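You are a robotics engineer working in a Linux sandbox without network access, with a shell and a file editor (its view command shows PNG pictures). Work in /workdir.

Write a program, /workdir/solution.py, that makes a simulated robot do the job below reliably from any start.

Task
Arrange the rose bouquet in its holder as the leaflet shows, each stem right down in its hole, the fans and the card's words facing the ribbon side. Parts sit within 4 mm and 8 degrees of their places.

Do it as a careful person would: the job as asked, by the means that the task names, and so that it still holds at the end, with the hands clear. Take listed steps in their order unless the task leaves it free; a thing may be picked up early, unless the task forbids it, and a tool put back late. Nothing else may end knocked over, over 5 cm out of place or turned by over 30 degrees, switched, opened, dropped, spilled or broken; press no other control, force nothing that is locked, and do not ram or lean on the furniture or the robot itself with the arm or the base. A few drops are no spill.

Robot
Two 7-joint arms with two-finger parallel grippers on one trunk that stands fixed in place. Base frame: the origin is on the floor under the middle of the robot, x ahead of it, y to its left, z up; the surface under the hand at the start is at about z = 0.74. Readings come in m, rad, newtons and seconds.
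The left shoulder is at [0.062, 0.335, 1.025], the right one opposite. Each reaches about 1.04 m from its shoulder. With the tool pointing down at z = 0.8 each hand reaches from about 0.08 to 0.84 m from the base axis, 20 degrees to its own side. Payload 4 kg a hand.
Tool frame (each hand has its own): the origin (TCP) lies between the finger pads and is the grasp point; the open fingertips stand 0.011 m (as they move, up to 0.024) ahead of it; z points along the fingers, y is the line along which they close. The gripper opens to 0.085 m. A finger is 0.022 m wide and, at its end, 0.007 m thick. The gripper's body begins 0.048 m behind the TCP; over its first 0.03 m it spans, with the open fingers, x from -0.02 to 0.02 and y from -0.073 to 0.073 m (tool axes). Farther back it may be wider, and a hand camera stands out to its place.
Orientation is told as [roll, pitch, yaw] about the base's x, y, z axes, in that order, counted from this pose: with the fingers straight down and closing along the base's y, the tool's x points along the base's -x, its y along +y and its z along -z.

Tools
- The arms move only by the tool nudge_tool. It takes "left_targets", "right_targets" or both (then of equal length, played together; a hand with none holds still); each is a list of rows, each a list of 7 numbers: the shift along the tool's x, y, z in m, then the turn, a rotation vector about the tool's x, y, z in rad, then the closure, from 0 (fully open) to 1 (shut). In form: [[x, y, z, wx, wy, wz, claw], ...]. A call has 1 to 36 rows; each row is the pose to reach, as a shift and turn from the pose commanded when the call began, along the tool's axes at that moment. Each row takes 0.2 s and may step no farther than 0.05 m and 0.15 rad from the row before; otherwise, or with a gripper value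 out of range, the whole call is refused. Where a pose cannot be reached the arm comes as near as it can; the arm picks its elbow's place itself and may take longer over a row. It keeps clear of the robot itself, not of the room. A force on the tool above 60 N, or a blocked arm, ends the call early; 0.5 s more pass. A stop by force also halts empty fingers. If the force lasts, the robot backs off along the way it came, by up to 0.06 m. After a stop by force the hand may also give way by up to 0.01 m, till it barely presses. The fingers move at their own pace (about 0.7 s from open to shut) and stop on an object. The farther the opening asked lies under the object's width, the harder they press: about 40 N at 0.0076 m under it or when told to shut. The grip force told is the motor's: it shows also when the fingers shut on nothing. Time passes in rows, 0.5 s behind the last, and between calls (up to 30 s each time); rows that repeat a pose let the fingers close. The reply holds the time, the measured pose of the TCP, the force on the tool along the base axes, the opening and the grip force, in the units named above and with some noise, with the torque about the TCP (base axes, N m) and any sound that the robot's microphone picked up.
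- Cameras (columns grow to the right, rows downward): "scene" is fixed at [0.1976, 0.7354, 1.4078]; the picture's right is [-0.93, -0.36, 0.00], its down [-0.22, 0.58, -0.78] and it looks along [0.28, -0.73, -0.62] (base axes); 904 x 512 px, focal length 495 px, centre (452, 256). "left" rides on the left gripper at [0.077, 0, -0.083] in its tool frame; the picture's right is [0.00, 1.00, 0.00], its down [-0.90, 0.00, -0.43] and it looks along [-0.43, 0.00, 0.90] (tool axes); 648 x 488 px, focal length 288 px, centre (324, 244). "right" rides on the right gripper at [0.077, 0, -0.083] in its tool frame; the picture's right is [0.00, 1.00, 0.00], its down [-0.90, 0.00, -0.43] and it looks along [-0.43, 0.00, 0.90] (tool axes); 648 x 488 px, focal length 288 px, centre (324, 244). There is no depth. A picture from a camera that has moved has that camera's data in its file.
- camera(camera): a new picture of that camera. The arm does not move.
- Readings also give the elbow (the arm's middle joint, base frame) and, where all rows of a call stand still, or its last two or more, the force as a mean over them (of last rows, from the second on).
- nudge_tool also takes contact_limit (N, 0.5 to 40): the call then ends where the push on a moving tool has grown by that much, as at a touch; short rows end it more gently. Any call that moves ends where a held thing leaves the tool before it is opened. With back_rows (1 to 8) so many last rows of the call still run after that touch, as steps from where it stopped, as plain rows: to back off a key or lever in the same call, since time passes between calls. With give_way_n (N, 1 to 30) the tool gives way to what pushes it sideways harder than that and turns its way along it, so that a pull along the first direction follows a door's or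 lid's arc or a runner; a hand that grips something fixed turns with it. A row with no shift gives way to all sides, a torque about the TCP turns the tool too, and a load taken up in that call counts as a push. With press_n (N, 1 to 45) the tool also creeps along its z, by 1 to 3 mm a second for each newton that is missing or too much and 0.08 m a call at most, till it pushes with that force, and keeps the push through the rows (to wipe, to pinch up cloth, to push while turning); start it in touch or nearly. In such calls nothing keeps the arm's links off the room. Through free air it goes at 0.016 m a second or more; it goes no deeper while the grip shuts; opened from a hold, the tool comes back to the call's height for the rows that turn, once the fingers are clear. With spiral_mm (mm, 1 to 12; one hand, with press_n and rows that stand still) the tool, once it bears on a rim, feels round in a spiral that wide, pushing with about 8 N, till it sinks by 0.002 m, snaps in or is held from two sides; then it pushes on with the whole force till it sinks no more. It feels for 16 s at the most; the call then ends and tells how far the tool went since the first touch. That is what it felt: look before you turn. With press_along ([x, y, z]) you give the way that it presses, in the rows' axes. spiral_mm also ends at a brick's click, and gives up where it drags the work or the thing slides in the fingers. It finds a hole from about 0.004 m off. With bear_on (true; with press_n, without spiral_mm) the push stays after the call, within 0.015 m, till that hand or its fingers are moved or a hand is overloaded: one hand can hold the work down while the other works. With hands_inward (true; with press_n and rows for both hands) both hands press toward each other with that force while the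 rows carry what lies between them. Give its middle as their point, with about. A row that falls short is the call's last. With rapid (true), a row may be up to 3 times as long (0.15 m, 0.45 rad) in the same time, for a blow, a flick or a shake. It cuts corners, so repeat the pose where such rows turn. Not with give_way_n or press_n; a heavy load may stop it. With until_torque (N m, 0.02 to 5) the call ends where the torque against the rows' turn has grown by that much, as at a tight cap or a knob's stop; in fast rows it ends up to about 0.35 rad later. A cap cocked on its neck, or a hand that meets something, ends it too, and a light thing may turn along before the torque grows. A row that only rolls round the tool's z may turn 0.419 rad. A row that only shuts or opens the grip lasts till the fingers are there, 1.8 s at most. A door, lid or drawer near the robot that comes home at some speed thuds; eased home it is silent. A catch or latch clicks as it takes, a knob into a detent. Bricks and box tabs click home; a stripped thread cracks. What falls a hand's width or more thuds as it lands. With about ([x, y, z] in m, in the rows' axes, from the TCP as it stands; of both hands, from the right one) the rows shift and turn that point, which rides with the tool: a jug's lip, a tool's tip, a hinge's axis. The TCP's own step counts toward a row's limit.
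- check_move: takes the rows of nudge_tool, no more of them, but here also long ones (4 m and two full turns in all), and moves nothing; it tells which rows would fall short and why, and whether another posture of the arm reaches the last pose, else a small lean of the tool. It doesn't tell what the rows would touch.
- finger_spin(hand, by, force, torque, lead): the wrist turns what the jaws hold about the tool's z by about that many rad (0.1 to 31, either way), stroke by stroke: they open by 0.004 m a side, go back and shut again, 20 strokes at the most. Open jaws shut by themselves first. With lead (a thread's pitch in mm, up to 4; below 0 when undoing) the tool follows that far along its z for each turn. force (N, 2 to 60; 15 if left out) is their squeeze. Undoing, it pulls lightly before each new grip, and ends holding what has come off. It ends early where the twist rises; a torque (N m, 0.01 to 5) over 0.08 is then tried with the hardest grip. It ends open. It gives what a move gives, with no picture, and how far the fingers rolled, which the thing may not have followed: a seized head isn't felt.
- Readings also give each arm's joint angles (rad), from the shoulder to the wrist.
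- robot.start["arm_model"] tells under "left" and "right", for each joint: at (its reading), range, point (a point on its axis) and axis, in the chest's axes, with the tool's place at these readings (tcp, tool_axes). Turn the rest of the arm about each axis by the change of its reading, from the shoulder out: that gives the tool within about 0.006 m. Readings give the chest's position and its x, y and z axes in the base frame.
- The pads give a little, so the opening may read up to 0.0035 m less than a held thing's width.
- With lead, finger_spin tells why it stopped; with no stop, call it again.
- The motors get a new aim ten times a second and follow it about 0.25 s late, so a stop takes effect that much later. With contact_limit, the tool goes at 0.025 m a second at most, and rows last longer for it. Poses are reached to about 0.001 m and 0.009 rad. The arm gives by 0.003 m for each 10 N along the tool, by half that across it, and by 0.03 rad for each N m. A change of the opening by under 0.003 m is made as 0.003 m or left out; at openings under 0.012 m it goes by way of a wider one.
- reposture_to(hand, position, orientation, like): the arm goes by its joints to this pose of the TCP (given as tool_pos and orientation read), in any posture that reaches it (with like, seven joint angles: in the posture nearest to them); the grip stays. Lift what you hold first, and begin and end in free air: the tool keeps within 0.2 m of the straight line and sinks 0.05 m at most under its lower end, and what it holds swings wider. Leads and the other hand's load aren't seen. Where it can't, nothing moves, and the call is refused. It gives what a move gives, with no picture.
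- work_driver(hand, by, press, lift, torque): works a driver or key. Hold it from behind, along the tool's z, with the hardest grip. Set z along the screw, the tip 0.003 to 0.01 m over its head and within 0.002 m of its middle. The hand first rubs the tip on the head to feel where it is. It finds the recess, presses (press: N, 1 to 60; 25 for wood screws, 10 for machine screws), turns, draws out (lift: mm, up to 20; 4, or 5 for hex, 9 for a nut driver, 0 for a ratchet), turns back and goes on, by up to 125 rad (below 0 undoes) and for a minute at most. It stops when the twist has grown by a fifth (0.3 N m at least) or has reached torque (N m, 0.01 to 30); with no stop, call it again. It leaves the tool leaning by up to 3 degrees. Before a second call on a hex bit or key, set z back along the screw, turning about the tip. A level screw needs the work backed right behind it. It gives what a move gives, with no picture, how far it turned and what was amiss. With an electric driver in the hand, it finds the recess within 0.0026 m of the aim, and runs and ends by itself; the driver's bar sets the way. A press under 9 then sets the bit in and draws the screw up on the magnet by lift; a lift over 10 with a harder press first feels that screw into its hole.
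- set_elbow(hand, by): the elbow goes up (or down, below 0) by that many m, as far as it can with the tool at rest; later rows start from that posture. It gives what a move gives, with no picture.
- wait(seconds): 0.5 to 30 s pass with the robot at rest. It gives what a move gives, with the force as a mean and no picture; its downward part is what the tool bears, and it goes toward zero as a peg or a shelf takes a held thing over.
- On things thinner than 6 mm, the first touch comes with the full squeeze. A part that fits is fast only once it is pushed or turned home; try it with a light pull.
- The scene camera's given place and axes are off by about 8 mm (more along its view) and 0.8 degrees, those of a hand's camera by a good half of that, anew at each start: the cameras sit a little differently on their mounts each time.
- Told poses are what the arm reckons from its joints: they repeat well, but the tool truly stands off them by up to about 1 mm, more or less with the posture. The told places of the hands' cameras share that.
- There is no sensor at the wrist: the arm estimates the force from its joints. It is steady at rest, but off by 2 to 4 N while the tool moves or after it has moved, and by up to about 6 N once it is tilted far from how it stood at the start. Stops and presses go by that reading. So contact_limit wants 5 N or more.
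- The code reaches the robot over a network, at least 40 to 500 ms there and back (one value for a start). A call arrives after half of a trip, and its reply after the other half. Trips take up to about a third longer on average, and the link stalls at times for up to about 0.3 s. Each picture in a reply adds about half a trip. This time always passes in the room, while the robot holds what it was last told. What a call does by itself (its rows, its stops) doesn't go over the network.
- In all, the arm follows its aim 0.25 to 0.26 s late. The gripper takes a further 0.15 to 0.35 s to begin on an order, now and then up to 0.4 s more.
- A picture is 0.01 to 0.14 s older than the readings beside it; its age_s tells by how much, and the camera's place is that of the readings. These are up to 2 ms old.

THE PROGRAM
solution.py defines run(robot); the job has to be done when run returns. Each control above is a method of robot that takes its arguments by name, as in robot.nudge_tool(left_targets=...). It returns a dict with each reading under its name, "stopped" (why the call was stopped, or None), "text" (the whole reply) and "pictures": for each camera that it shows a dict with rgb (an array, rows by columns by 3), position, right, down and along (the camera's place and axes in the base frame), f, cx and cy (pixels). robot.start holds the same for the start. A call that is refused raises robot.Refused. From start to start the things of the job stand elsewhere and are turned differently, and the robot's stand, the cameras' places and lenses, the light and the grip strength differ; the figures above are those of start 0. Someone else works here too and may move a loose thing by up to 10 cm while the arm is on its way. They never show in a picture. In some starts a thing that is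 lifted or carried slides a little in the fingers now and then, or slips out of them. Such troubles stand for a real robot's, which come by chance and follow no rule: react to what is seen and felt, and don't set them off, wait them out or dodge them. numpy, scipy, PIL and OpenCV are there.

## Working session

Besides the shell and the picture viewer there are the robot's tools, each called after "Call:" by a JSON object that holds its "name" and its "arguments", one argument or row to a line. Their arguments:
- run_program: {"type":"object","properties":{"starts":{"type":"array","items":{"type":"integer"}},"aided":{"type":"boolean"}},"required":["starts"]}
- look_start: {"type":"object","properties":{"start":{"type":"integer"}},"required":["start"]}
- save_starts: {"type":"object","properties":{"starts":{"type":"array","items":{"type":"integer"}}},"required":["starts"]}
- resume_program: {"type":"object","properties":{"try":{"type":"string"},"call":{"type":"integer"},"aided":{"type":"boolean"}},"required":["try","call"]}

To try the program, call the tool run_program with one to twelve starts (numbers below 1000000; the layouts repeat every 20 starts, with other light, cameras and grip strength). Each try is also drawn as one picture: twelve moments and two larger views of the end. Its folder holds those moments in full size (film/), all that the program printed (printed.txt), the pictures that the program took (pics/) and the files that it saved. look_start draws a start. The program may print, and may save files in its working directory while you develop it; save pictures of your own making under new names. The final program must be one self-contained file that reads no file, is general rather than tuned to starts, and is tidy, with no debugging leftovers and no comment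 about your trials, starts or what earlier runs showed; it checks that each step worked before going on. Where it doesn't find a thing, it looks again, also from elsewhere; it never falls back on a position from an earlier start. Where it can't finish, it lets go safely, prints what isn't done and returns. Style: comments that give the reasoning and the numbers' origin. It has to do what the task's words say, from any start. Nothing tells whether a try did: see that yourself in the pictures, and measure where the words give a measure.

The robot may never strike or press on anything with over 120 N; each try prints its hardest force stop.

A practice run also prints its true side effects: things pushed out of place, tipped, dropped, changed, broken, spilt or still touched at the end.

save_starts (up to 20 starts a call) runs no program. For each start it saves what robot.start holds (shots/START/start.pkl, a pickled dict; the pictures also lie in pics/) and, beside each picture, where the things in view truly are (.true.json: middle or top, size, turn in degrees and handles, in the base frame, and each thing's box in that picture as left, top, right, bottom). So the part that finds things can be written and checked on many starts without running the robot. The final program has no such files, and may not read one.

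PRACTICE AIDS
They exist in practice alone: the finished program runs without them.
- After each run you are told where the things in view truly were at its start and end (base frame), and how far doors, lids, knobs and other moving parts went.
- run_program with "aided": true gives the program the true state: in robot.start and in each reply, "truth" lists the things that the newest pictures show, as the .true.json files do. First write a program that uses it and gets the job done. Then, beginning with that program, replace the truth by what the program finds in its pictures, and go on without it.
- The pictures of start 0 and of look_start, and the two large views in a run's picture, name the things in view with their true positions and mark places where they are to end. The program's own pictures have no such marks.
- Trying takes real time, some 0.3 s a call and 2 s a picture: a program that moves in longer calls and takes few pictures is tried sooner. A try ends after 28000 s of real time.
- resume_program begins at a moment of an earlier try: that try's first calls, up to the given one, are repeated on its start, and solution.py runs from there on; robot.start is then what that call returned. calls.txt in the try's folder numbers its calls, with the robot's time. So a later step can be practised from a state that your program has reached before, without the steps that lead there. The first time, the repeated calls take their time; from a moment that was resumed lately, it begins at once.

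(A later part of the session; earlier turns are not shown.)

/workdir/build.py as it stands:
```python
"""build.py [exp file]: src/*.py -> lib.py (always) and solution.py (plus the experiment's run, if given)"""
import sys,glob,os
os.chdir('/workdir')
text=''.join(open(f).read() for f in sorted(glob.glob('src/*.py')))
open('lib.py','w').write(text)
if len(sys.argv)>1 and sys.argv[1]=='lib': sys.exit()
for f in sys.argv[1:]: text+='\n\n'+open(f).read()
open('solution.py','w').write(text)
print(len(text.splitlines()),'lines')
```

```bash
cd /workdir && ls && wc -l src/*.py
```

```text
__pycache__
a1.py
a2.py
build.py
c1.py
c2.py
c3.py
c4.py
c5.py
c6.py
c7.py
c8.py
cal.py
calib_test.py
crop.py
dev.py
dropstat.py
ed.py
ev.py
exp
geo.py
kin0.py
lib.py
mont.py
off.py
p2.sh
par.sh
pics
pics.py
rp.py
runs
seatstat.py
shots
solution.py
src
src_v1
st.py
start0
t1.py
t2.py
t3.py
t4.py
t5.py
t6.py
t7.py
t8.py
tmp
tr.sh
truth.py
vw.py
   156 src/a_base.py
   107 src/b_view.py
   309 src/c_arm.py
   344 src/d_things.py
   555 src/e_survey.py
   250 src/f_scene.py
   116 src/g_cell.py
   321 src/h_plan.py
   143 src/i_hands.py
   193 src/j_job.py
  2494 total
```

```bash
cd /workdir && cat src/a_base.py src/b_view.py src/c_arm.py
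```

```text
"""Arranges the rose bouquet in its holder as the leaflet shows."""
import collections
import functools
import itertools
from dataclasses import dataclass, replace

import cv2
import numpy as np
from scipy import ndimage
from scipy.optimize import least_squares
from scipy.spatial.transform import Rotation
from scipy.stats import siegelslopes


# ----------------------------------------------------------------------------------------------
# Geometry. Lengths are in m, angles in rad; a pose is a 4 x 4 matrix in the base frame.
# ----------------------------------------------------------------------------------------------

X, Y, Z = np.eye(3)
DEG = np.pi / 180


def length(v):
    return np.sqrt(np.einsum("...i,...i->...", v, v))


def unit(v):
    v = np.asarray(v, float)
    return v / np.maximum(length(v), 1e-12)[..., None]


def heading(azimuth, slope=0.0):
    """The direction at this azimuth that rises by this slope."""
    return np.array([np.cos(azimuth) * np.cos(slope), np.sin(azimuth) * np.cos(slope), np.sin(slope)])


def sphere(count):
    """Directions spread evenly over all sides."""
    steps = np.arange(count) + 0.5
    return heading(steps * np.pi * (3 - np.sqrt(5)), np.arcsin(1 - 2 * steps / count)).T


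def turn(vectors):
    """Rotation matrices from rotation vectors."""
    vectors = np.asarray(vectors, float)
    return Rotation.from_rotvec(vectors.reshape(-1, 3)).as_matrix().reshape(vectors.shape + (3,))


def turn_vector(matrices):
    return Rotation.from_matrix(matrices).as_rotvec()


def frame(z, x=None):
    """Axes (as columns) with this z, and with x as near to the given one as can be."""
    z = unit(z)
    if x is None or length(np.cross(z, x)) < 1e-6:
        x = np.eye(3)[np.argmin(np.abs(z))]
    y = unit(np.cross(z, x))
    return np.stack([np.cross(y, z), y, z], 1)


def pose(position=(0, 0, 0), axes=np.eye(3)):
    position, axes = np.asarray(position, float), np.asarray(axes, float)
    matrix = np.zeros(np.broadcast_shapes(position.shape[:-1], axes.shape[:-2]) + (4, 4))
    matrix[..., :3, :3], matrix[..., :3, 3], matrix[..., 3, 3] = axes, position, 1
    return matrix


def spun(angle):
    """The pose that is turned by this angle about z."""
    return pose(axes=turn(np.multiply.outer(angle, Z)))


def shifted(poses, shift):
    return pose(poses[..., :3, 3] + shift, poses[..., :3, :3])


def inverse(poses):
    return np.linalg.inv(poses)


def carry(poses, points):
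    """Points given in the frame of each pose, seen from the base."""
    points = np.asarray(points, float)
    if points.ndim == 1:
        return poses[..., :3, :3] @ points + poses[..., :3, 3]
    return points @ np.swapaxes(poses[..., :3, :3], -1, -2) + poses[..., None, :3, 3]


def between(first, last, shares):
    """Poses on the straight way from one pose to another."""
    shares = np.asarray(shares, float)[:, None]
    twist = turn_vector(first[:3, :3].T @ last[:3, :3])
    return pose(first[:3, 3] + shares * (last[:3, 3] - first[:3, 3]), first[:3, :3] @ turn(shares * twist))


class Solid:
    """A box, or a cylinder about its z, that stands for a part of a thing or of the robot."""

    def __init__(self, place, half, is_round=False):
        self.place, self.half, self.is_round = place, np.asarray(half, float), is_round

    @staticmethod
    def box(x, y, z):
        low, high = np.sort(np.array([x, y, z], float), 1).T
        return Solid(pose((low + high) / 2), (high - low) / 2)

    @staticmethod
    def rod(radius, start, end):
        start, end = (np.multiply(Z, p) if np.isscalar(p) else np.asarray(p, float) for p in (start, end))
        return Solid(pose((start + end) / 2, frame(end - start)), [radius, radius, length(end - start) / 2], True)

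    def at(self, place):
        return Solid(place @ self.place, self.half, self.is_round)

    def grown(self, by):
        return Solid(self.place, np.maximum(self.half + by, 0.0005), self.is_round)

    def distance(self, points):
        """How far the points lie outside; below zero inside."""
        local = np.abs((points - self.place[:3, 3]) @ self.place[:3, :3])
        if self.is_round:
            out = np.stack([np.hypot(local[..., 0], local[..., 1]), local[..., 2]], -1) - self.half[1:]
        else:
            out = local - self.half
        return length(np.maximum(out, 0)) + np.minimum(out.max(-1), 0)

    def skin(self, spacing):
        """Points on the surface, about this far apart."""
        lines = [np.linspace(-1, 1, int(np.ceil(2 * h / spacing)) + 1) for h in self.half]
        grid = np.stack(np.meshgrid(*lines), -1).reshape(-1, 3)
        grid = grid[np.abs(grid).max(1) == 1]
        if self.is_round:
            grid[:, :2] = unit(grid[:, :2]) * np.abs(grid[:, :2]).max(1, keepdims=True)
        return carry(self.place, grid * self.half)

    def hides(self, eye, points):
        """Whether the solid, taken as a box, lies on the sight line from the eye to each point."""
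        axes = self.place[:3, :3]
        start, way = (eye - self.place[:3, 3]) @ axes, (points - eye) @ axes + 1e-12
        half = self.half * ([0.85, 0.85, 1] if self.is_round else 1)
        a, b = (-half - start) / way, (half - start) / way
        enter, leave = np.minimum(a, b).max(-1), np.maximum(a, b).min(-1)
        return (enter < leave) & (enter < 1) & (leave > 0)


def clearance(points, solids, enough=0.05):
    """The least distance from each set of points (last but one axis) to the solids, up to `enough`."""
    least = np.full(points.shape[:-2], float(enough))
    low, high = points.min(-2), points.max(-2)
    middle, radius = (low + high) / 2, length(high - low) / 2
    for solid in solids:
        near = solid.distance(middle) - radius < least
        if near.any():
            least[near] = np.minimum(least[near], solid.distance(points[near]).min(-1))
    return least


# ----------------------------------------------------------------------------------------------
# Pictures
# ----------------------------------------------------------------------------------------------

class View:
    """A picture of a hand's camera, with the means to get from its pixels to the room and back."""

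    def __init__(self, picture, arm, robot_parts):
        self.rgb, self.arm, self.robot_parts = picture["rgb"], arm, robot_parts
        self.told = pose(picture["position"], frame(picture["along"], picture["right"]))
        self.focal = float(picture["f"])
        self.middle = np.array([picture["cx"], picture["cy"]]) - 0.5    # pixel centres are whole numbers

    @property
    def place(self):
        return self.told @ self.arm.mount

    @property
    def eye(self):
        return self.place[:3, 3]

    def project(self, points):
        place, middle = self.place.astype(points.dtype), self.middle.astype(points.dtype)
        local = (points - place[:3, 3]) @ place[:3, :3]
        return local[..., :2] * (self.focal / np.maximum(local[..., 2:], 1e-3)) + middle

    def shows(self, points):
        return (np.abs(self.project(points) - self.middle) < self.middle).all(-1)

    def sees(self, point, solids):
        return self.shows(point) and not any(solid.hides(self.eye, point) for solid in self.robot_parts + solids)

    def rays(self, pixels):
        flat = (np.asarray(pixels, float) - self.middle) / self.focal
        return unit(np.concatenate([flat, np.ones_like(flat[..., :1])], -1) @ self.place[:3, :3].T)

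    def on_level(self, pixels, height):
        rays = self.rays(pixels)
        return self.eye + rays * (height - self.eye[2]) / np.minimum(rays[..., 2:], -1e-3)


# Where the hand can show in its own picture, at any opening (column, row).
OWN_HAND = np.array([[0, 350], [130, 330], [180, 283], [470, 283], [520, 330], [648, 350], [648, 488], [0, 488]])


def landmarks(view):
    """Marked points of a picture: their sight lines in the camera's frame, and their descriptions.

    They are sought in the picture as it would look from straight above, where level surfaces look
    the same in all views.
    """
    size, spacing = 640, 0.0011
    middle = view.on_level(view.middle - [0, 90], 0.76)
    corner = middle - np.array([1, 1, 0]) * size * spacing / 2
    grid = np.dstack([*np.meshgrid(np.arange(size), np.arange(size)), np.zeros((size, size))])
    pixels = view.project(corner + grid * spacing).astype(np.float32)
    free = cv2.fillPoly(np.full(view.rgb.shape[:2], 255, np.uint8), [OWN_HAND], 0)
    free = cv2.erode(cv2.remap(free, pixels, None, cv2.INTER_NEAREST), np.ones((11, 11)))
    grey = cv2.remap(cv2.cvtColor(view.rgb, cv2.COLOR_RGB2GRAY), pixels, None, cv2.INTER_CUBIC)
    grey = (np.sqrt(grey / 255) * 255).astype(np.uint8)      # brings out what lies in the shade
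    sift = cv2.SIFT_create(1500, contrastThreshold=0.012, enable_precise_upscale=True)
    spots = {spot.pt: cv2.KeyPoint(*spot.pt, spot.size, 0, 0, spot.octave) for spot in sift.detect(grey, free)}
    spots, descriptions = sift.compute(grey, list(spots.values()))
    if len(spots) < 3:
        return np.zeros((0, 3)), np.zeros((0, 128), np.float32)
    points = corner + np.array([(*spot.pt, 0) for spot in spots]) * spacing
    local = carry(inverse(view.place), points)
    return local / local[:, 2:], np.sqrt(descriptions / np.maximum(descriptions.sum(1, keepdims=True), 1))


def calibrate(arm, views):
    """Finds how the camera sits on the hand, which is told only to within some mm and half a degree.

    The mount is the one that makes the two sight lines meet for each point that shows in two
    pictures. The pictures must differ in roll and in tilt.
    """
    marks, told, focal = [landmarks(view) for view in views], np.array([view.told for view in views]), views[0].focal
    pairs = []
    for i, k in itertools.combinations(range(len(views)), 2):
        if min(len(marks[i][0]), len(marks[k][0])) < 3:
            continue
        a, b = marks[i][0] @ told[i, :3, :3].T, marks[k][0] @ told[k, :3, :3].T
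        miss = unit(np.cross(told[i, :3, 3] - told[k, :3, 3], a)) @ b.T
        gaps = np.sqrt(np.maximum(2 - 2 * marks[i][1] @ marks[k][1].T, 0))
        gaps[np.abs(miss) * focal > 15] = 2                  # the mount's error can't be more than that
        best, second = np.partition(gaps, 1, 1)[:, :2].T
        pairs += [(i, k, marks[i][0][n], marks[k][0][np.argmin(gaps[n])])
                  for n in np.flatnonzero((best < 0.7 * second) & (best < 0.45))]
    if len(pairs) < 100:
        raise Setback(f"too few points to calibrate the {arm.side} camera")
    first, second, first_rays, second_rays = map(np.array, zip(*pairs))

    def misses(mount):
        places = told @ pose(mount[:3], turn(mount[3:]))
        a = np.einsum("nij,nj->ni", places[first, :3, :3], first_rays)
        b = np.einsum("nij,nj->ni", places[second, :3, :3], second_rays)
        base = places[first, :3, 3] - places[second, :3, 3]
        across_a, across_b = np.cross(base, a), np.cross(base, b)
        pixels = focal * (a * across_b).sum(1) / np.hypot(length(across_a), length(across_b) + 1e-9)
        return np.r_[pixels, mount / 0.02]                   # the last terms hold what the pictures leave open

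    mount = np.zeros(6)
    for pixels in (4, 1, 0.35):
        mount = least_squares(misses, mount, loss="cauchy", f_scale=pixels, x_scale=0.01).x
    arm.mount = pose(mount[:3], turn(mount[3:]))


# ----------------------------------------------------------------------------------------------
# The robot: its shape, its kinematics and its moves
# ----------------------------------------------------------------------------------------------

FULL_OPENING = 0.0853
TOOL_AT_REST = np.diag([-1.0, 1.0, -1.0])          # the tool's axes at roll = pitch = yaw = 0
CAMERA_PLACE = np.array([0.077, 0.0, -0.083])      # in the tool frame, as the manual gives it
ROW_SHIFT, ROW_TURN, MOST_ROWS = 0.048, 0.145, 36  # just under what nudge_tool allows
TOUCH = 6.0                                        # N: the force reading wanders by up to 4 N in a move


class Setback(Exception):
    """A step did not work; the job looks again and has another go."""


class Surprise(Setback):
    """Things are not as they were thought to be, and the whole table has to be looked at anew."""


def fingertip(opening):
    """How far the fingertips stand ahead of the TCP: they swing forward as they close."""
    return np.interp(opening, [0.017, 0.051, 0.068, FULL_OPENING], [0.0245, 0.021, 0.017, 0.011])


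def finger_solids(opening):
    """Both fingers in the tool frame: a thin end, the thicker rest of the pad, and the knuckle."""
    tip, inner = fingertip(opening), opening / 2
    return [Solid.box((-wide, wide), (side * inner, side * (inner + thick)), (tip - back, tip - front))
            for side in (-1, 1)
            for wide, thick, front, back in ((0.011, 0.007, 0, 0.007), (0.011, 0.013, 0.007, 0.039),
                                             (0.018, 0.034, 0.039, 0.065))]


# The rest of the hand in the tool frame, measured in pictures that the other hand took of it.
HAND_SOLIDS = [
    Solid.box((-0.020, 0.020), (-0.074, 0.074), (-0.085, -0.046)),    # palm and finger links
    Solid.rod(0.040, -0.15, -0.075),                                   # motor housing
    Solid.box((-0.057, -0.03), (-0.018, 0.018), (-0.120, -0.081)),    # connector
    Solid.box((0.03, 0.100), (-0.022, 0.022), (-0.118, -0.080)),      # camera on its bracket
    Solid.box((0.03, 0.082), (-0.046, 0.046), (-0.168, -0.138)),      # module on the wrist
    Solid.rod(0.048, -0.33, -0.15),                                    # wrist
]
HAND_SKINS = [solid.skin(0.02 if solid.half[2] > 0.05 else 0.013) for solid in HAND_SOLIDS]
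LINK_RADIUS = 0.055
AMPLE_ROOM = 0.025                       # covers the corners that the arm cuts between rows
HIGH_POSTURE = [0.1, 0, 1.4, 0, 1.5]     # joints 2 to 6 with the hand drawn back, high over the table
JOINT_LEVERS = np.array([0.7, 0.7, 0.5, 0.6, 0.4, 0.4, 0.12])   # how far the hand moves per rad, at most


def finger_skins(opening):
    return [solid.skin(0.005 if solid.half[0] < 0.015 else 0.01) for solid in finger_solids(opening)]


class Arm:
    """One arm. `readings` is shared by both arms and always holds the newest reply."""

    def __init__(self, robot, side, readings):
        self.robot, self.side, self.readings = robot, side, readings
        model = robot.start["arm_model"][side]
        chest = pose(robot.start["chest position"], np.transpose(robot.start["chest axes"]))
        self.model_angles = np.array(model["at"])
        self.lowest, self.highest = np.transpose(model["range"])
        self.joint_points = carry(chest, model["point"])
        self.joint_axes = unit(model["axis"] @ chest[:3, :3].T)
        self.model_tool = chest @ pose(model["tcp"], frame(model["tool_axes"][2], model["tool_axes"][0]))
        self.shoulder = self.joint_points[1]
        self.opening = self.width          # the opening that is asked of the fingers
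        self.mount = np.eye(4)             # how the camera truly sits, against what is told
        self.cast = np.zeros(2, np.float32)   # and its colour cast
        self.load = None                   # the thing in the fingers
        self.grip = None                   # the way it was gripped
        self.hold = None                   # and its pose in the tool frame

    # ---- readings

    def read(self, name):
        return np.array(self.readings[f"{self.side}_{name}"], float)

    @property
    def tool(self):
        axes = Rotation.from_euler("xyz", self.read("orientation")).as_matrix() @ TOOL_AT_REST
        return pose(self.read("tool_pos"), axes)

    @property
    def angles(self):
        return self.read("joint angles")

    @property
    def width(self):
        return float(self.read("gripper_width"))

    # ---- kinematics

    def forward(self, angles):
        """Tool poses, joint points and joint axes for rows of joint angles."""
        angles = np.atleast_2d(angles)
        turns = turn((angles - self.model_angles)[..., None] * self.joint_axes)
        axes, shift = np.tile(np.eye(3), (len(angles), 1, 1)), np.zeros((len(angles), 3))
        points, directions = np.empty((2, len(angles), 7, 3))
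        for i in range(7):
            points[:, i], directions[:, i] = axes @ self.joint_points[i] + shift, axes @ self.joint_axes[i]
            axes = axes @ turns[:, i]
            shift = points[:, i] - axes @ self.joint_points[i]
        return pose(shift, axes) @ self.model_tool, points, directions

    def converge(self, goals, seeds, steps=24):
        """Joint angles near the seeds that reach the goals, and whether they do.

        The spare joint keeps the elbow up and the joints off their stops. The last joint is left
        free and wrapped afterwards, since it can be wound either way round.
        """
        angles = np.array(np.broadcast_to(seeds, (len(goals), 7)))
        low, high = self.lowest + 0.1, self.highest - 0.1
        for step in range(steps + 1):
            tools, points, directions = self.forward(angles)
            twist = turn_vector(goals[:, :3, :3] @ tools[:, :3, :3].transpose(0, 2, 1))
            error = np.hstack([goals[:, :3, 3] - tools[:, :3, 3], 0.3 * twist])
            if step == steps:
                break
            swing = np.cross(directions, tools[:, None, :3, 3] - points)
            rates = np.concatenate([swing, 0.3 * directions], 2)
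            ease = 0.5 * (np.maximum(low + 0.3 - angles, 0) - np.maximum(angles - high + 0.3, 0))
            ease[:, 2], ease[:, 6] = -0.3 * angles[:, 2], 0
            ease *= step < steps - 6
            rest = error - np.einsum("nji,nj->ni", rates, ease)
            normal = rates.transpose(0, 2, 1) @ rates + 1e-4 * np.eye(6)
            change = (rates @ np.linalg.solve(normal, rest[..., None]))[..., 0] + ease
            angles += change * np.minimum(1, 0.5 / (np.abs(change).max(1, keepdims=True) + 1e-9))
            angles[:, :6] = np.clip(angles[:, :6], low[:6], high[:6])
        angles[:, 6] = (angles[:, 6] + np.pi) % (2 * np.pi) - np.pi
        # An elbow that is all but straight leaves no reach in hand for corrections.
        sound = (np.abs(angles[:, [2, 4, 6]]) < [0.8, 2.1, 2.8]).all(1) & (angles[:, 3] > 0.4)
        return angles, sound & (length(error) < 0.001)

    def solve(self, goals):
        """The handiest elbow-up posture for each tool pose, and whether there is one."""
        wrists = np.array([[0, 1.3], [1.3, 1.3], [-1.3, 1.3], [0, -0.8]])
        seeds = np.tile([0, 0.6, 0, 1.4, 0, 0, 0], (len(goals), len(wrists), 1))
        seeds[..., 4:6] = wrists
        way = carry(goals, -0.31 * Z) - self.shoulder
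        seeds[..., 0] = np.sign(self.joint_axes[0, 2]) * np.arctan2(way[:, 1], way[:, 0])[:, None]
        angles, reached = self.converge(np.repeat(goals, len(wrists), 0), seeds.reshape(-1, 7))
        angles, reached = angles.reshape(seeds.shape), reached.reshape(seeds.shape[:2])
        best = np.argmin(np.abs(angles[..., 4]) + 1.5 * (angles[..., 5] < 0) + 100 * ~reached, 1)
        rows = np.arange(len(goals))
        return angles[rows, best], reached[rows, best]

    def link_points(self, angles):
        """Points along the middle of the upper arm's outer half and of the forearm."""
        points = self.forward(angles)[1]
        shares = np.linspace(0, 1, 7)[:, None]
        return np.concatenate([points[:, i, None] + shares * (points[:, k, None] - points[:, i, None])
                               for i, k in ((2, 3), (3, 5))], 1)

    def skin(self):
        """Points on the hand and on what it holds, in the tool frame."""
        load = [solid.skin(0.01) for solid in self.load.solids(self.hold)] if self.load else []
        return np.vstack(HAND_SKINS + finger_skins(self.width) + load)

    def room(self, angles, solids):
        """The clearance between the solids and the arm with its load, for rows of joint angles."""
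        hand = clearance(carry(self.forward(angles)[0], self.skin()), solids)
        return np.minimum(hand, clearance(self.link_points(angles), solids, 0.05 + LINK_RADIUS) - LINK_RADIUS)

    def raised(self, angles):
        """This posture and some above it: with the tool lifted straight, or with the arm leaned back."""
        tool = self.forward(angles)[0][0]
        ways = unit([Z, Z - tool[:3, 2], Z + 0.7 * unit(self.shoulder + 0.42 * X - tool[:3, 3])])
        lifted, reached = self.converge(shifted(tool, np.vstack([size * ways for size in (0.06, 0.13, 0.22)])), angles, 12)
        leaned = [angles + size * np.array([0, -1, 0, share, 0, 1 - share, 0]) for size, share in ((0.25, 0), (0.5, 0.5), (0.8, 0.6))]
        return np.vstack([angles, lifted[reached], np.clip(leaned, self.lowest + 0.1, self.highest - 0.1)])

    def escape(self, angles, solids):
        """Postures that lead from this one out of a tight spot, each a step toward more room and rather up than down."""
        way, steps = [angles], 0.012 * sphere(30)
        while len(way) < 14 and self.room(way[-1][None], solids)[0] < AMPLE_ROOM:
            onward, reached = self.converge(shifted(self.forward(way[-1])[0], steps), way[-1], 5)
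            if not reached.any():
                break
            way.append(onward[reached][np.argmax(self.room(onward[reached], solids) + 0.15 * steps[reached, 2])])
        return np.array(way)

    def route(self, goal, solids):
        """Postures that lead to the goal clear of the solids, or None.

        The way may go by a raised posture at either end, and by high ones in between, where the wrist
        is free to turn. It keeps ample room where it can, and less toward an end that has less.
        """
        way_out, way_in = self.escape(self.angles, solids), self.escape(goal, solids)[::-1]
        ends = np.array([way_out[-1], way_in[0]])
        end_points, end_rooms = self.forward(ends)[0][:, :3, 3], self.room(ends, solids) - 0.003
        middles = [], [np.r_[ends[:, 0].mean(), HIGH_POSTURE, ends[:, 6].mean()]], [np.r_[0, HIGH_POSTURE[:3], end[4:]] for end in ends]

        @functools.cache
        def leg(first, last):
            way = np.linspace(first, last, int(np.abs(np.subtract(last, first) * JOINT_LEVERS).max() / 0.02) + 2)[1:]
            needs = (end_rooms + 0.2 * length(self.forward(way)[0][:, None, :3, 3] - end_points)).min(1)
            margin = AMPLE_ROOM
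            for k in range(min(4, len(way))):
                if margin > 0.006:
                    rooms = self.room(way[k::4], solids)
                    margin = rooms[rooms < needs[k::4]].min(initial=margin)
            return way, margin

        options = [np.array([ends[0], first, *middle, last, ends[1]])
                   for first, middle, last in itertools.product(self.raised(ends[0]), middles, self.raised(ends[1]))]
        best, best_margin = None, 0.006
        for corners in sorted(options, key=lambda corners: length(np.diff(corners, axis=0) * JOINT_LEVERS).sum()):
            legs = list(itertools.pairwise(map(tuple, corners)))
            if all(leg(*pair)[1] > best_margin + 0.002 for pair in [legs[0], legs[-1]] + legs[1:-1]):
                best = np.vstack([way_out] + [leg(*pair)[0] for pair in legs] + [way_in])
                best_margin = min(leg(*pair)[1] for pair in legs)
                if best_margin > 0.02:
                    break
        return best

    def solids(self):
        """The arm as it stands, for the other arm to keep clear of."""
        tool, points = self.tool, self.forward(self.angles)[1][0]
        parts = [solid.at(tool) for solid in HAND_SOLIDS + finger_solids(self.width)]
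        parts += [Solid.rod(LINK_RADIUS, points[i], points[k]) for i, k in ((1, 3), (3, 5))]
        parts += [Solid(pose(points[i]), [LINK_RADIUS] * 3, True) for i in (3, 5)]
        return parts + (self.load.solids(tool @ self.hold) if self.load else [])

    # ---- moves

    def call(self, name, **arguments):
        """Makes a call, keeps its readings and returns why it was stopped, if it was."""
        try:
            self.readings.update(getattr(self.robot, name)(**arguments))
        except self.robot.Refused as refusal:
            raise Setback(f"the {self.side} arm refused a move: {refusal}") from refusal
        return self.readings["stopped"]

    def rows(self, tools):
        steps = inverse(self.tool) @ tools
        claw = np.full(len(steps), np.clip(1 - self.opening / FULL_OPENING, 0, 1))
        return np.column_stack([steps[:, :3, 3], turn_vector(steps[:, :3, :3]), claw]).tolist()

    def nudge(self, tools, **options):
        return self.call("nudge_tool", **{f"{self.side}_targets": self.rows(tools)}, **options)

    def glide(self, goal, stride=ROW_SHIFT, **options):
        """Moves the tool straight to a pose near by. Returns why it was stopped, if it was."""
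        step = inverse(self.tool) @ goal
        count = max(length(step[:3, 3]) / stride, length(turn_vector(step[:3, :3])) / ROW_TURN)
        count = int(min(count + 1, MOST_ROWS - 1))
        return self.nudge(between(self.tool, goal, np.minimum(np.arange(1, count + 2) / count, 1)), **options)

    def set_opening(self, opening):
        """Foam that gives under the fingers may end the call early, as if it had left them."""
        self.opening = opening
        if self.nudge(np.array([self.tool] * 3)):
            self.nudge(np.array([self.tool] * 3))

    def holds_something(self):
        """Empty fingers shut to nothing, and without force while they are on their way. The reading is
        noisy by 0.5 mm, and the card only 2 mm thick."""
        for _ in range(4):
            if self.width > 0.0012 and self.read("grasp_force") > 5:
                return True
            self.call("wait", seconds=0.5)
        return False

    def keeps_to(self, way, solids):
        """Whether the arm will stay near each of these postures when it is told only their tool poses.
        It then moves its joints as little as it can, which may take its elbow far from the plan."""
        own = [self.angles]
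        for tool in self.forward(way)[0]:
            own.append(self.converge(tool[None], own[-1], 3)[0][0])
        own = np.array(own[1:])
        own_room, room = (clearance(self.link_points(angles), solids, LINK_RADIUS + AMPLE_ROOM) for angles in (own, way))
        return (np.abs(own - way)[:, :6].max(1) < 0.55) & (own_room > room - 0.01)

    def follow(self, postures, solids):
        """Takes the tool along the way that the joints would take it through these postures, and sets the
        elbow right where it strays."""
        tools = self.forward(postures)[0]
        steps = inverse(tools[:-1]) @ tools[1:]
        turns = length(turn_vector(steps[:, :3, :3]))
        effort = np.cumsum(np.r_[0, np.maximum(length(steps[:, :3, 3]) / ROW_SHIFT, turns / ROW_TURN) + 1e-9])
        marks = np.linspace(0, effort[-1], int(effort[-1] * 1.1) + 2)[1:]
        way = np.column_stack([np.interp(marks, effort, column) for column in postures.T])
        while len(way):
            tools, kept = self.forward(way[:MOST_ROWS - 1])[0], self.keeps_to(way[:MOST_ROWS - 1], solids)
            # Rows are rotation vectors from the call's first pose. Far from it they step wider
            # than the tool turns, and a new call has to begin.
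            rows = np.vstack([np.zeros(7), self.rows(tools)])
            fits = (length(np.diff(rows[:, 3:6], axis=0)) < 0.149) & (length(rows[1:, 3:6]) < 2.6)
            count = max(1, int(np.argmin(np.r_[fits & kept, False])))
            check = self.robot.check_move(**{f"{self.side}_targets": self.rows(tools[:count])})
            if check.get(f"{self.side} hand would fall short"):
                count = min(count, 6)      # by its joints the arm would cut the corners of a longer way
                stopped = self.reposture(way[count - 1])
            else:
                stopped = self.nudge(tools[list(range(count)) + [count - 1] * (count == len(way))])
                if not stopped and (not kept[:count + 1].all() or np.abs(self.angles - way[count - 1]).max() > 0.6):
                    stopped = self.reposture(way[count - 1])
            if stopped:
                raise Surprise(f"the {self.side} arm was stopped on its way: {stopped}")
            way = way[count:]

    def reposture(self, angles):
        goal = self.forward(angles)[0][0]
        orientation = Rotation.from_matrix(goal[:3, :3] @ TOOL_AT_REST).as_euler("xyz")
        return self.call("reposture_to", hand=self.side, position=goal[:3, 3].tolist(),
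                         orientation=orientation.tolist(), like=np.asarray(angles).tolist())
```

```bash
cd /workdir && python3 build.py exp/debug.py && python3 build.py lib && cat exp/debug.py && cat exp/dropsheet.py
```

```text
2606 lines
# ---- debugging hooks (never part of the final program)
import os,pickle,time,traceback
np.set_printoptions(precision=4,suppress=True,linewidth=200)
_T=open('trace.txt','w',buffering=1); _S={'pics':0,'truth':[],'calls':0,'t':0,'depth':0}; _L=open('log.pkl','wb')
def _log(*a): print('%4d %6.1f'%(_S['calls'],_S['t']),' '*_S['depth'],*a,file=_T)
def _dump(**k): pickle.dump(k,_L); _L.flush()
def _sl(g): return round(np.arctan2(-g.place[0,2],-g.place[2,2])/DEG)
def _state(sc):
    f=lambda t: t and (t.kind.name,t.place.copy(),t.score,t.standing,t.laid)
    return dict(furn=[f(t) for t in (sc.table,sc.leaflet,sc.rack,sc.holder)],loose=[f(t) for t in sc.loose],slots=[(s.mouth.copy(),f(s.part)) for s in sc.slots],stands=[s.place for s in sc.stands])
def _err(t,place=None):
    place=t.place if place is None else place
    nm=t.kind.name.split(); key={'holder':'holder','rose':'rose','strip':nm[0],'card':'card','sprig':'euc','fan':'fan'}[nm[-1]]
    c=carry(place,{'holder':0.035}.get(key,-t.kind.size/2 if nm[-1]=='strip' else t.kind.size/2)*Z)
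    tr=min([x for x in _S['truth'] if key in x['name']],key=lambda x:length(c-x['centre']),default=None)
    tl=np.arccos(min(1,place[2,2]))/DEG
    return f"{t.kind.name[:5]}@{c.round(3)} t{tl:.0f} s{t.score:.2f}"+(f" err{((c-tr['centre'])*1000).round(1)} tt{tr.get('tilt')}" if tr and length(c-tr['centre'])<0.2 else '')
def _wrap(cls,name,before=None,after=None):
    f=getattr(cls,name)
    def g(*a,**k):
        t0=time.process_time()
        if before: _log('>',name,before(*a,**k)); _S['depth']+=1
        try: r=f(*a,**k)
        except Setback as e: _log('! SETBACK',name,e); raise
        finally: _S['depth']-=bool(before)
        if after: _log('<',name,after(r,*a,**k),'[%.1fs]'%(time.process_time()-t0))
        return r
    setattr(cls,name,g)
class _Robot:
    def __init__(s,r): s._r=r; s.start=r.start; s.Refused=r.Refused
    def __getattr__(s,n):
        f=getattr(s._r,n)
        def g(**k):
            r=f(**k); _S['calls']+=1; _S['t']=r.get('t',_S['t'])
            if _S['calls']>2600: raise KeyboardInterrupt
            if n=='camera':
                _S['pics']+=1; _S['last']=r['pictures'][k['camera']]
                for t in r.get('truth') or []:
                    _S['truth']=[o for o in _S['truth'] if not (o['name']==t['name'] and length(np.subtract(o['centre'],t['centre']))<0.02) and o['n']>_S['pics']-24]+[dict(t,n=_S['pics'])]
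            return r
        return g
_call=Arm.call
def _c(self,name,**k):
    w=self.width; r=_call(self,name,**k)
    if r or 'contact_limit' in k or abs(w-self.width)>0.0015 or name!='nudge_tool':
        _log('  ',self.side[0],name[:5],k.get('contact_limit',''),self.tool[:3,3],'F',self.read('wrist_force').round(1),'w%.1f g%.0f'%(self.width*1e3,self.read('grasp_force')),(r or '')[:70].replace('the force on the tool changed by as much as','TOUCH'))
    return r
Arm.call=_c
_snap=Cell.snap
def _s(self,arm):
    v=_snap(self,arm); v.n=_S['pics']; v.call=_S['calls']
    _dump(what='snap',n=v.n,call=v.call,side=arm.side,pic={k:x for k,x in _S['last'].items() if k!='rgb'},parts=[(s.place,s.half,s.is_round) for s in v.robot_parts],mount=arm.mount,cast=arm.cast,truth=_S['truth'],tools={a.side:a.tool for a in (self.left,self.right)},q={a.side:a.angles for a in (self.left,self.right)})
    return v
Cell.snap=_s
def _b(self,survey,wanted,*a):
    _dump(what='stock',call=_S['calls'],views=[v.n for v in survey.views],state=_state(self),wanted=[self.loose.index(p) for p in wanted]); self._old={p:p.place for p in self.loose}
    return f'pics {[v.call for v in survey.views]}'
_wrap(Scene,'take_stock',_b,lambda r,self,survey,wanted,*a:f'{len(self.loose)} loose'+''.join('\n'+' '*20+('' if p in self._old else 'NEW ')+_err(p) for p in self.loose if p not in self._old or p.place is not self._old[p] or not p.certain))
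def _b2(self,survey,base):
    _dump(what='holder',call=_S['calls'],views=[v.n for v in survey.views],state=_state(self)); return f'pics {[v.call for v in survey.views]}'
_wrap(Scene,'follow',None,lambda r,self,survey,base:f'{base.kind.name} moved {r} {survey.agreement(self.looks(base).marks,base.place):.2f} '+_b2(self,survey,base))
_wrap(Scene,'measure_holes',None,lambda r,self,*a:_err(self.holder)+' '+' '.join(f'{self.slots.index(s)}:{((s.mouth-n.mouth)[:2]*1e3).round(1)}' for s,n in zip(self.slots,arrangement()) if s in r))
_wrap(Scene,'still_there',None,lambda r,self,part,view:f'{r} {Survey([view]).rate(part.kind.marks[:1],1,part.place[None])[0]:.2f} {_err(part)}')
def _b3(self,parts,slots,*a):
    _dump(what='choose',call=_S['calls'],state=_state(self.scene),parts=[self.scene.loose.index(p) for p in parts],failures=list(self.failures)); return len(parts)
_wrap(Planner,'choose',_b3,lambda p,*a:p and f"{p.arm.side} {_err(p.part)} slant {_sl(p.grip)} w{p.grip.width} cost {p.cost:.1f} -> {p.slot.name if p.slot else 'LAY'}")
_wrap(Hands,'pick',lambda self,p:f'{p.part.kind.name} {p.pick.tool[:3,3]}')
def _g(r,self,arm,*a):
    d=arm.grip.place@arm.hold
    return f"tip {(d[:3,3]*1e3).round(1)} tilt {(d[:2,2]/DEG).round(1)} "+_err(arm.load,arm.tool@arm.hold)
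_wrap(Hands,'gauge_stem',lambda *a:'',_g); _wrap(Hands,'gauge_strip',None,_g)
def _fh(r,self,kind,hold,grip):
    _dump(what='gauge',call=_S['calls'],views=[v.n for v in self.views],told=[v.told for v in self.views],kind=kind.name,hold=hold,grip=grip.place,found=r.place); return f'{r.score:.2f} pics {[v.call for v in self.views]}'
_wrap(Survey,'find_held',None,_fh)
_wrap(Planner,'seats',None,None)
def _sb(self,arm,slot,v):
    return f"{slot.name} goal {self.scene.goal(slot)[:3,3]}"
_wrap(Hands,'seat',_sb)
_wrap(Hands,'let_go',lambda self,arm,v:f"off {((arm.tool-v.tool)[:3,3]*1e3).round(1)} mm")
_wrap(Hands,'lay_down',lambda *a:'',lambda r,*a:_err(r))
_route=Arm.route
def _r(self,goal,solids):
    w=_route(self,goal,solids)
    if w is None: _log('NO ROUTE',self.side); _dump(what='route',call=_S['calls'],side=self.side,q=self.angles,goal=goal,solids=[(s.place,s.half,s.is_round) for s in solids],width=self.width,load=self.load and self.load.kind.name,hold=self.hold)
    return w
Arm.route=_r
_wrap(Job,'inspect',lambda self,arm,slot,*a:arm.side)
_wrap(Job,'look_closely',lambda self,arm,p:arm.side+' '+_err(p))
_wrap(Job,'survey_table',lambda *a:'')
_tn=Job.take_note
def _t(self,f):
    if not isinstance(f,Setback): traceback.print_exception(f,file=_T); _print(''.join(traceback.format_exception(f))[-400:])
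    return _tn(self,f)
Job.take_note=_t
_print=print
def print(*a,**k):
    if 'file' in k: return _print(*a,**k)
    _log('PRINT',*a); _S['said']=_S.get('said',0)+1
    if not str(a[0]).startswith('Not done'):
        if _S['said']<=12: _print('%d: %s'%(_S['calls'],str(a[0])[9:90]))
        if _S['said']>_LIMIT: raise KeyboardInterrupt
    elif not _S.get('nd'): _S['nd']=1; _print(*a,'...')
_LIMIT=14
_run=run
def run(robot):
    t0=time.time()
    try: _run(_Robot(robot))
    except KeyboardInterrupt: _print('ABORTED')
    except Exception: traceback.print_exc(file=_T); _print(traceback.format_exc()[-700:])
    _print('real',round(time.time()-t0),'cpu',round(time.process_time()),'pics',_S['pics'])
# practice only: in the listed starts the gauge is made wrong now and then, and sheets are let fall once
_START=int(os.getcwd().split('start')[-1].split('_')[0]); _gs=Hands.gauge_stem; _rng=np.random.default_rng(); _dropped=set()
def _gm(self,arm,raised):
    _gs(self,arm,raised)
    if _START not in _LISTED: return
    if arm.load.kind in SHEETS and arm.load.kind not in _dropped:
        _dropped.add(arm.load.kind); _log('INDUCED DROP'); arm.set_opening(0.03); arm.set_opening(0); self.check_load(arm)
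    if not raised and _rng.random()<0.25:
        d=0.004*heading(_rng.random()*7); arm.hold=arm.hold@pose(d); _log('INDUCED',d)
Hands.gauge_stem=_gm
_LISTED=(121,123)
```

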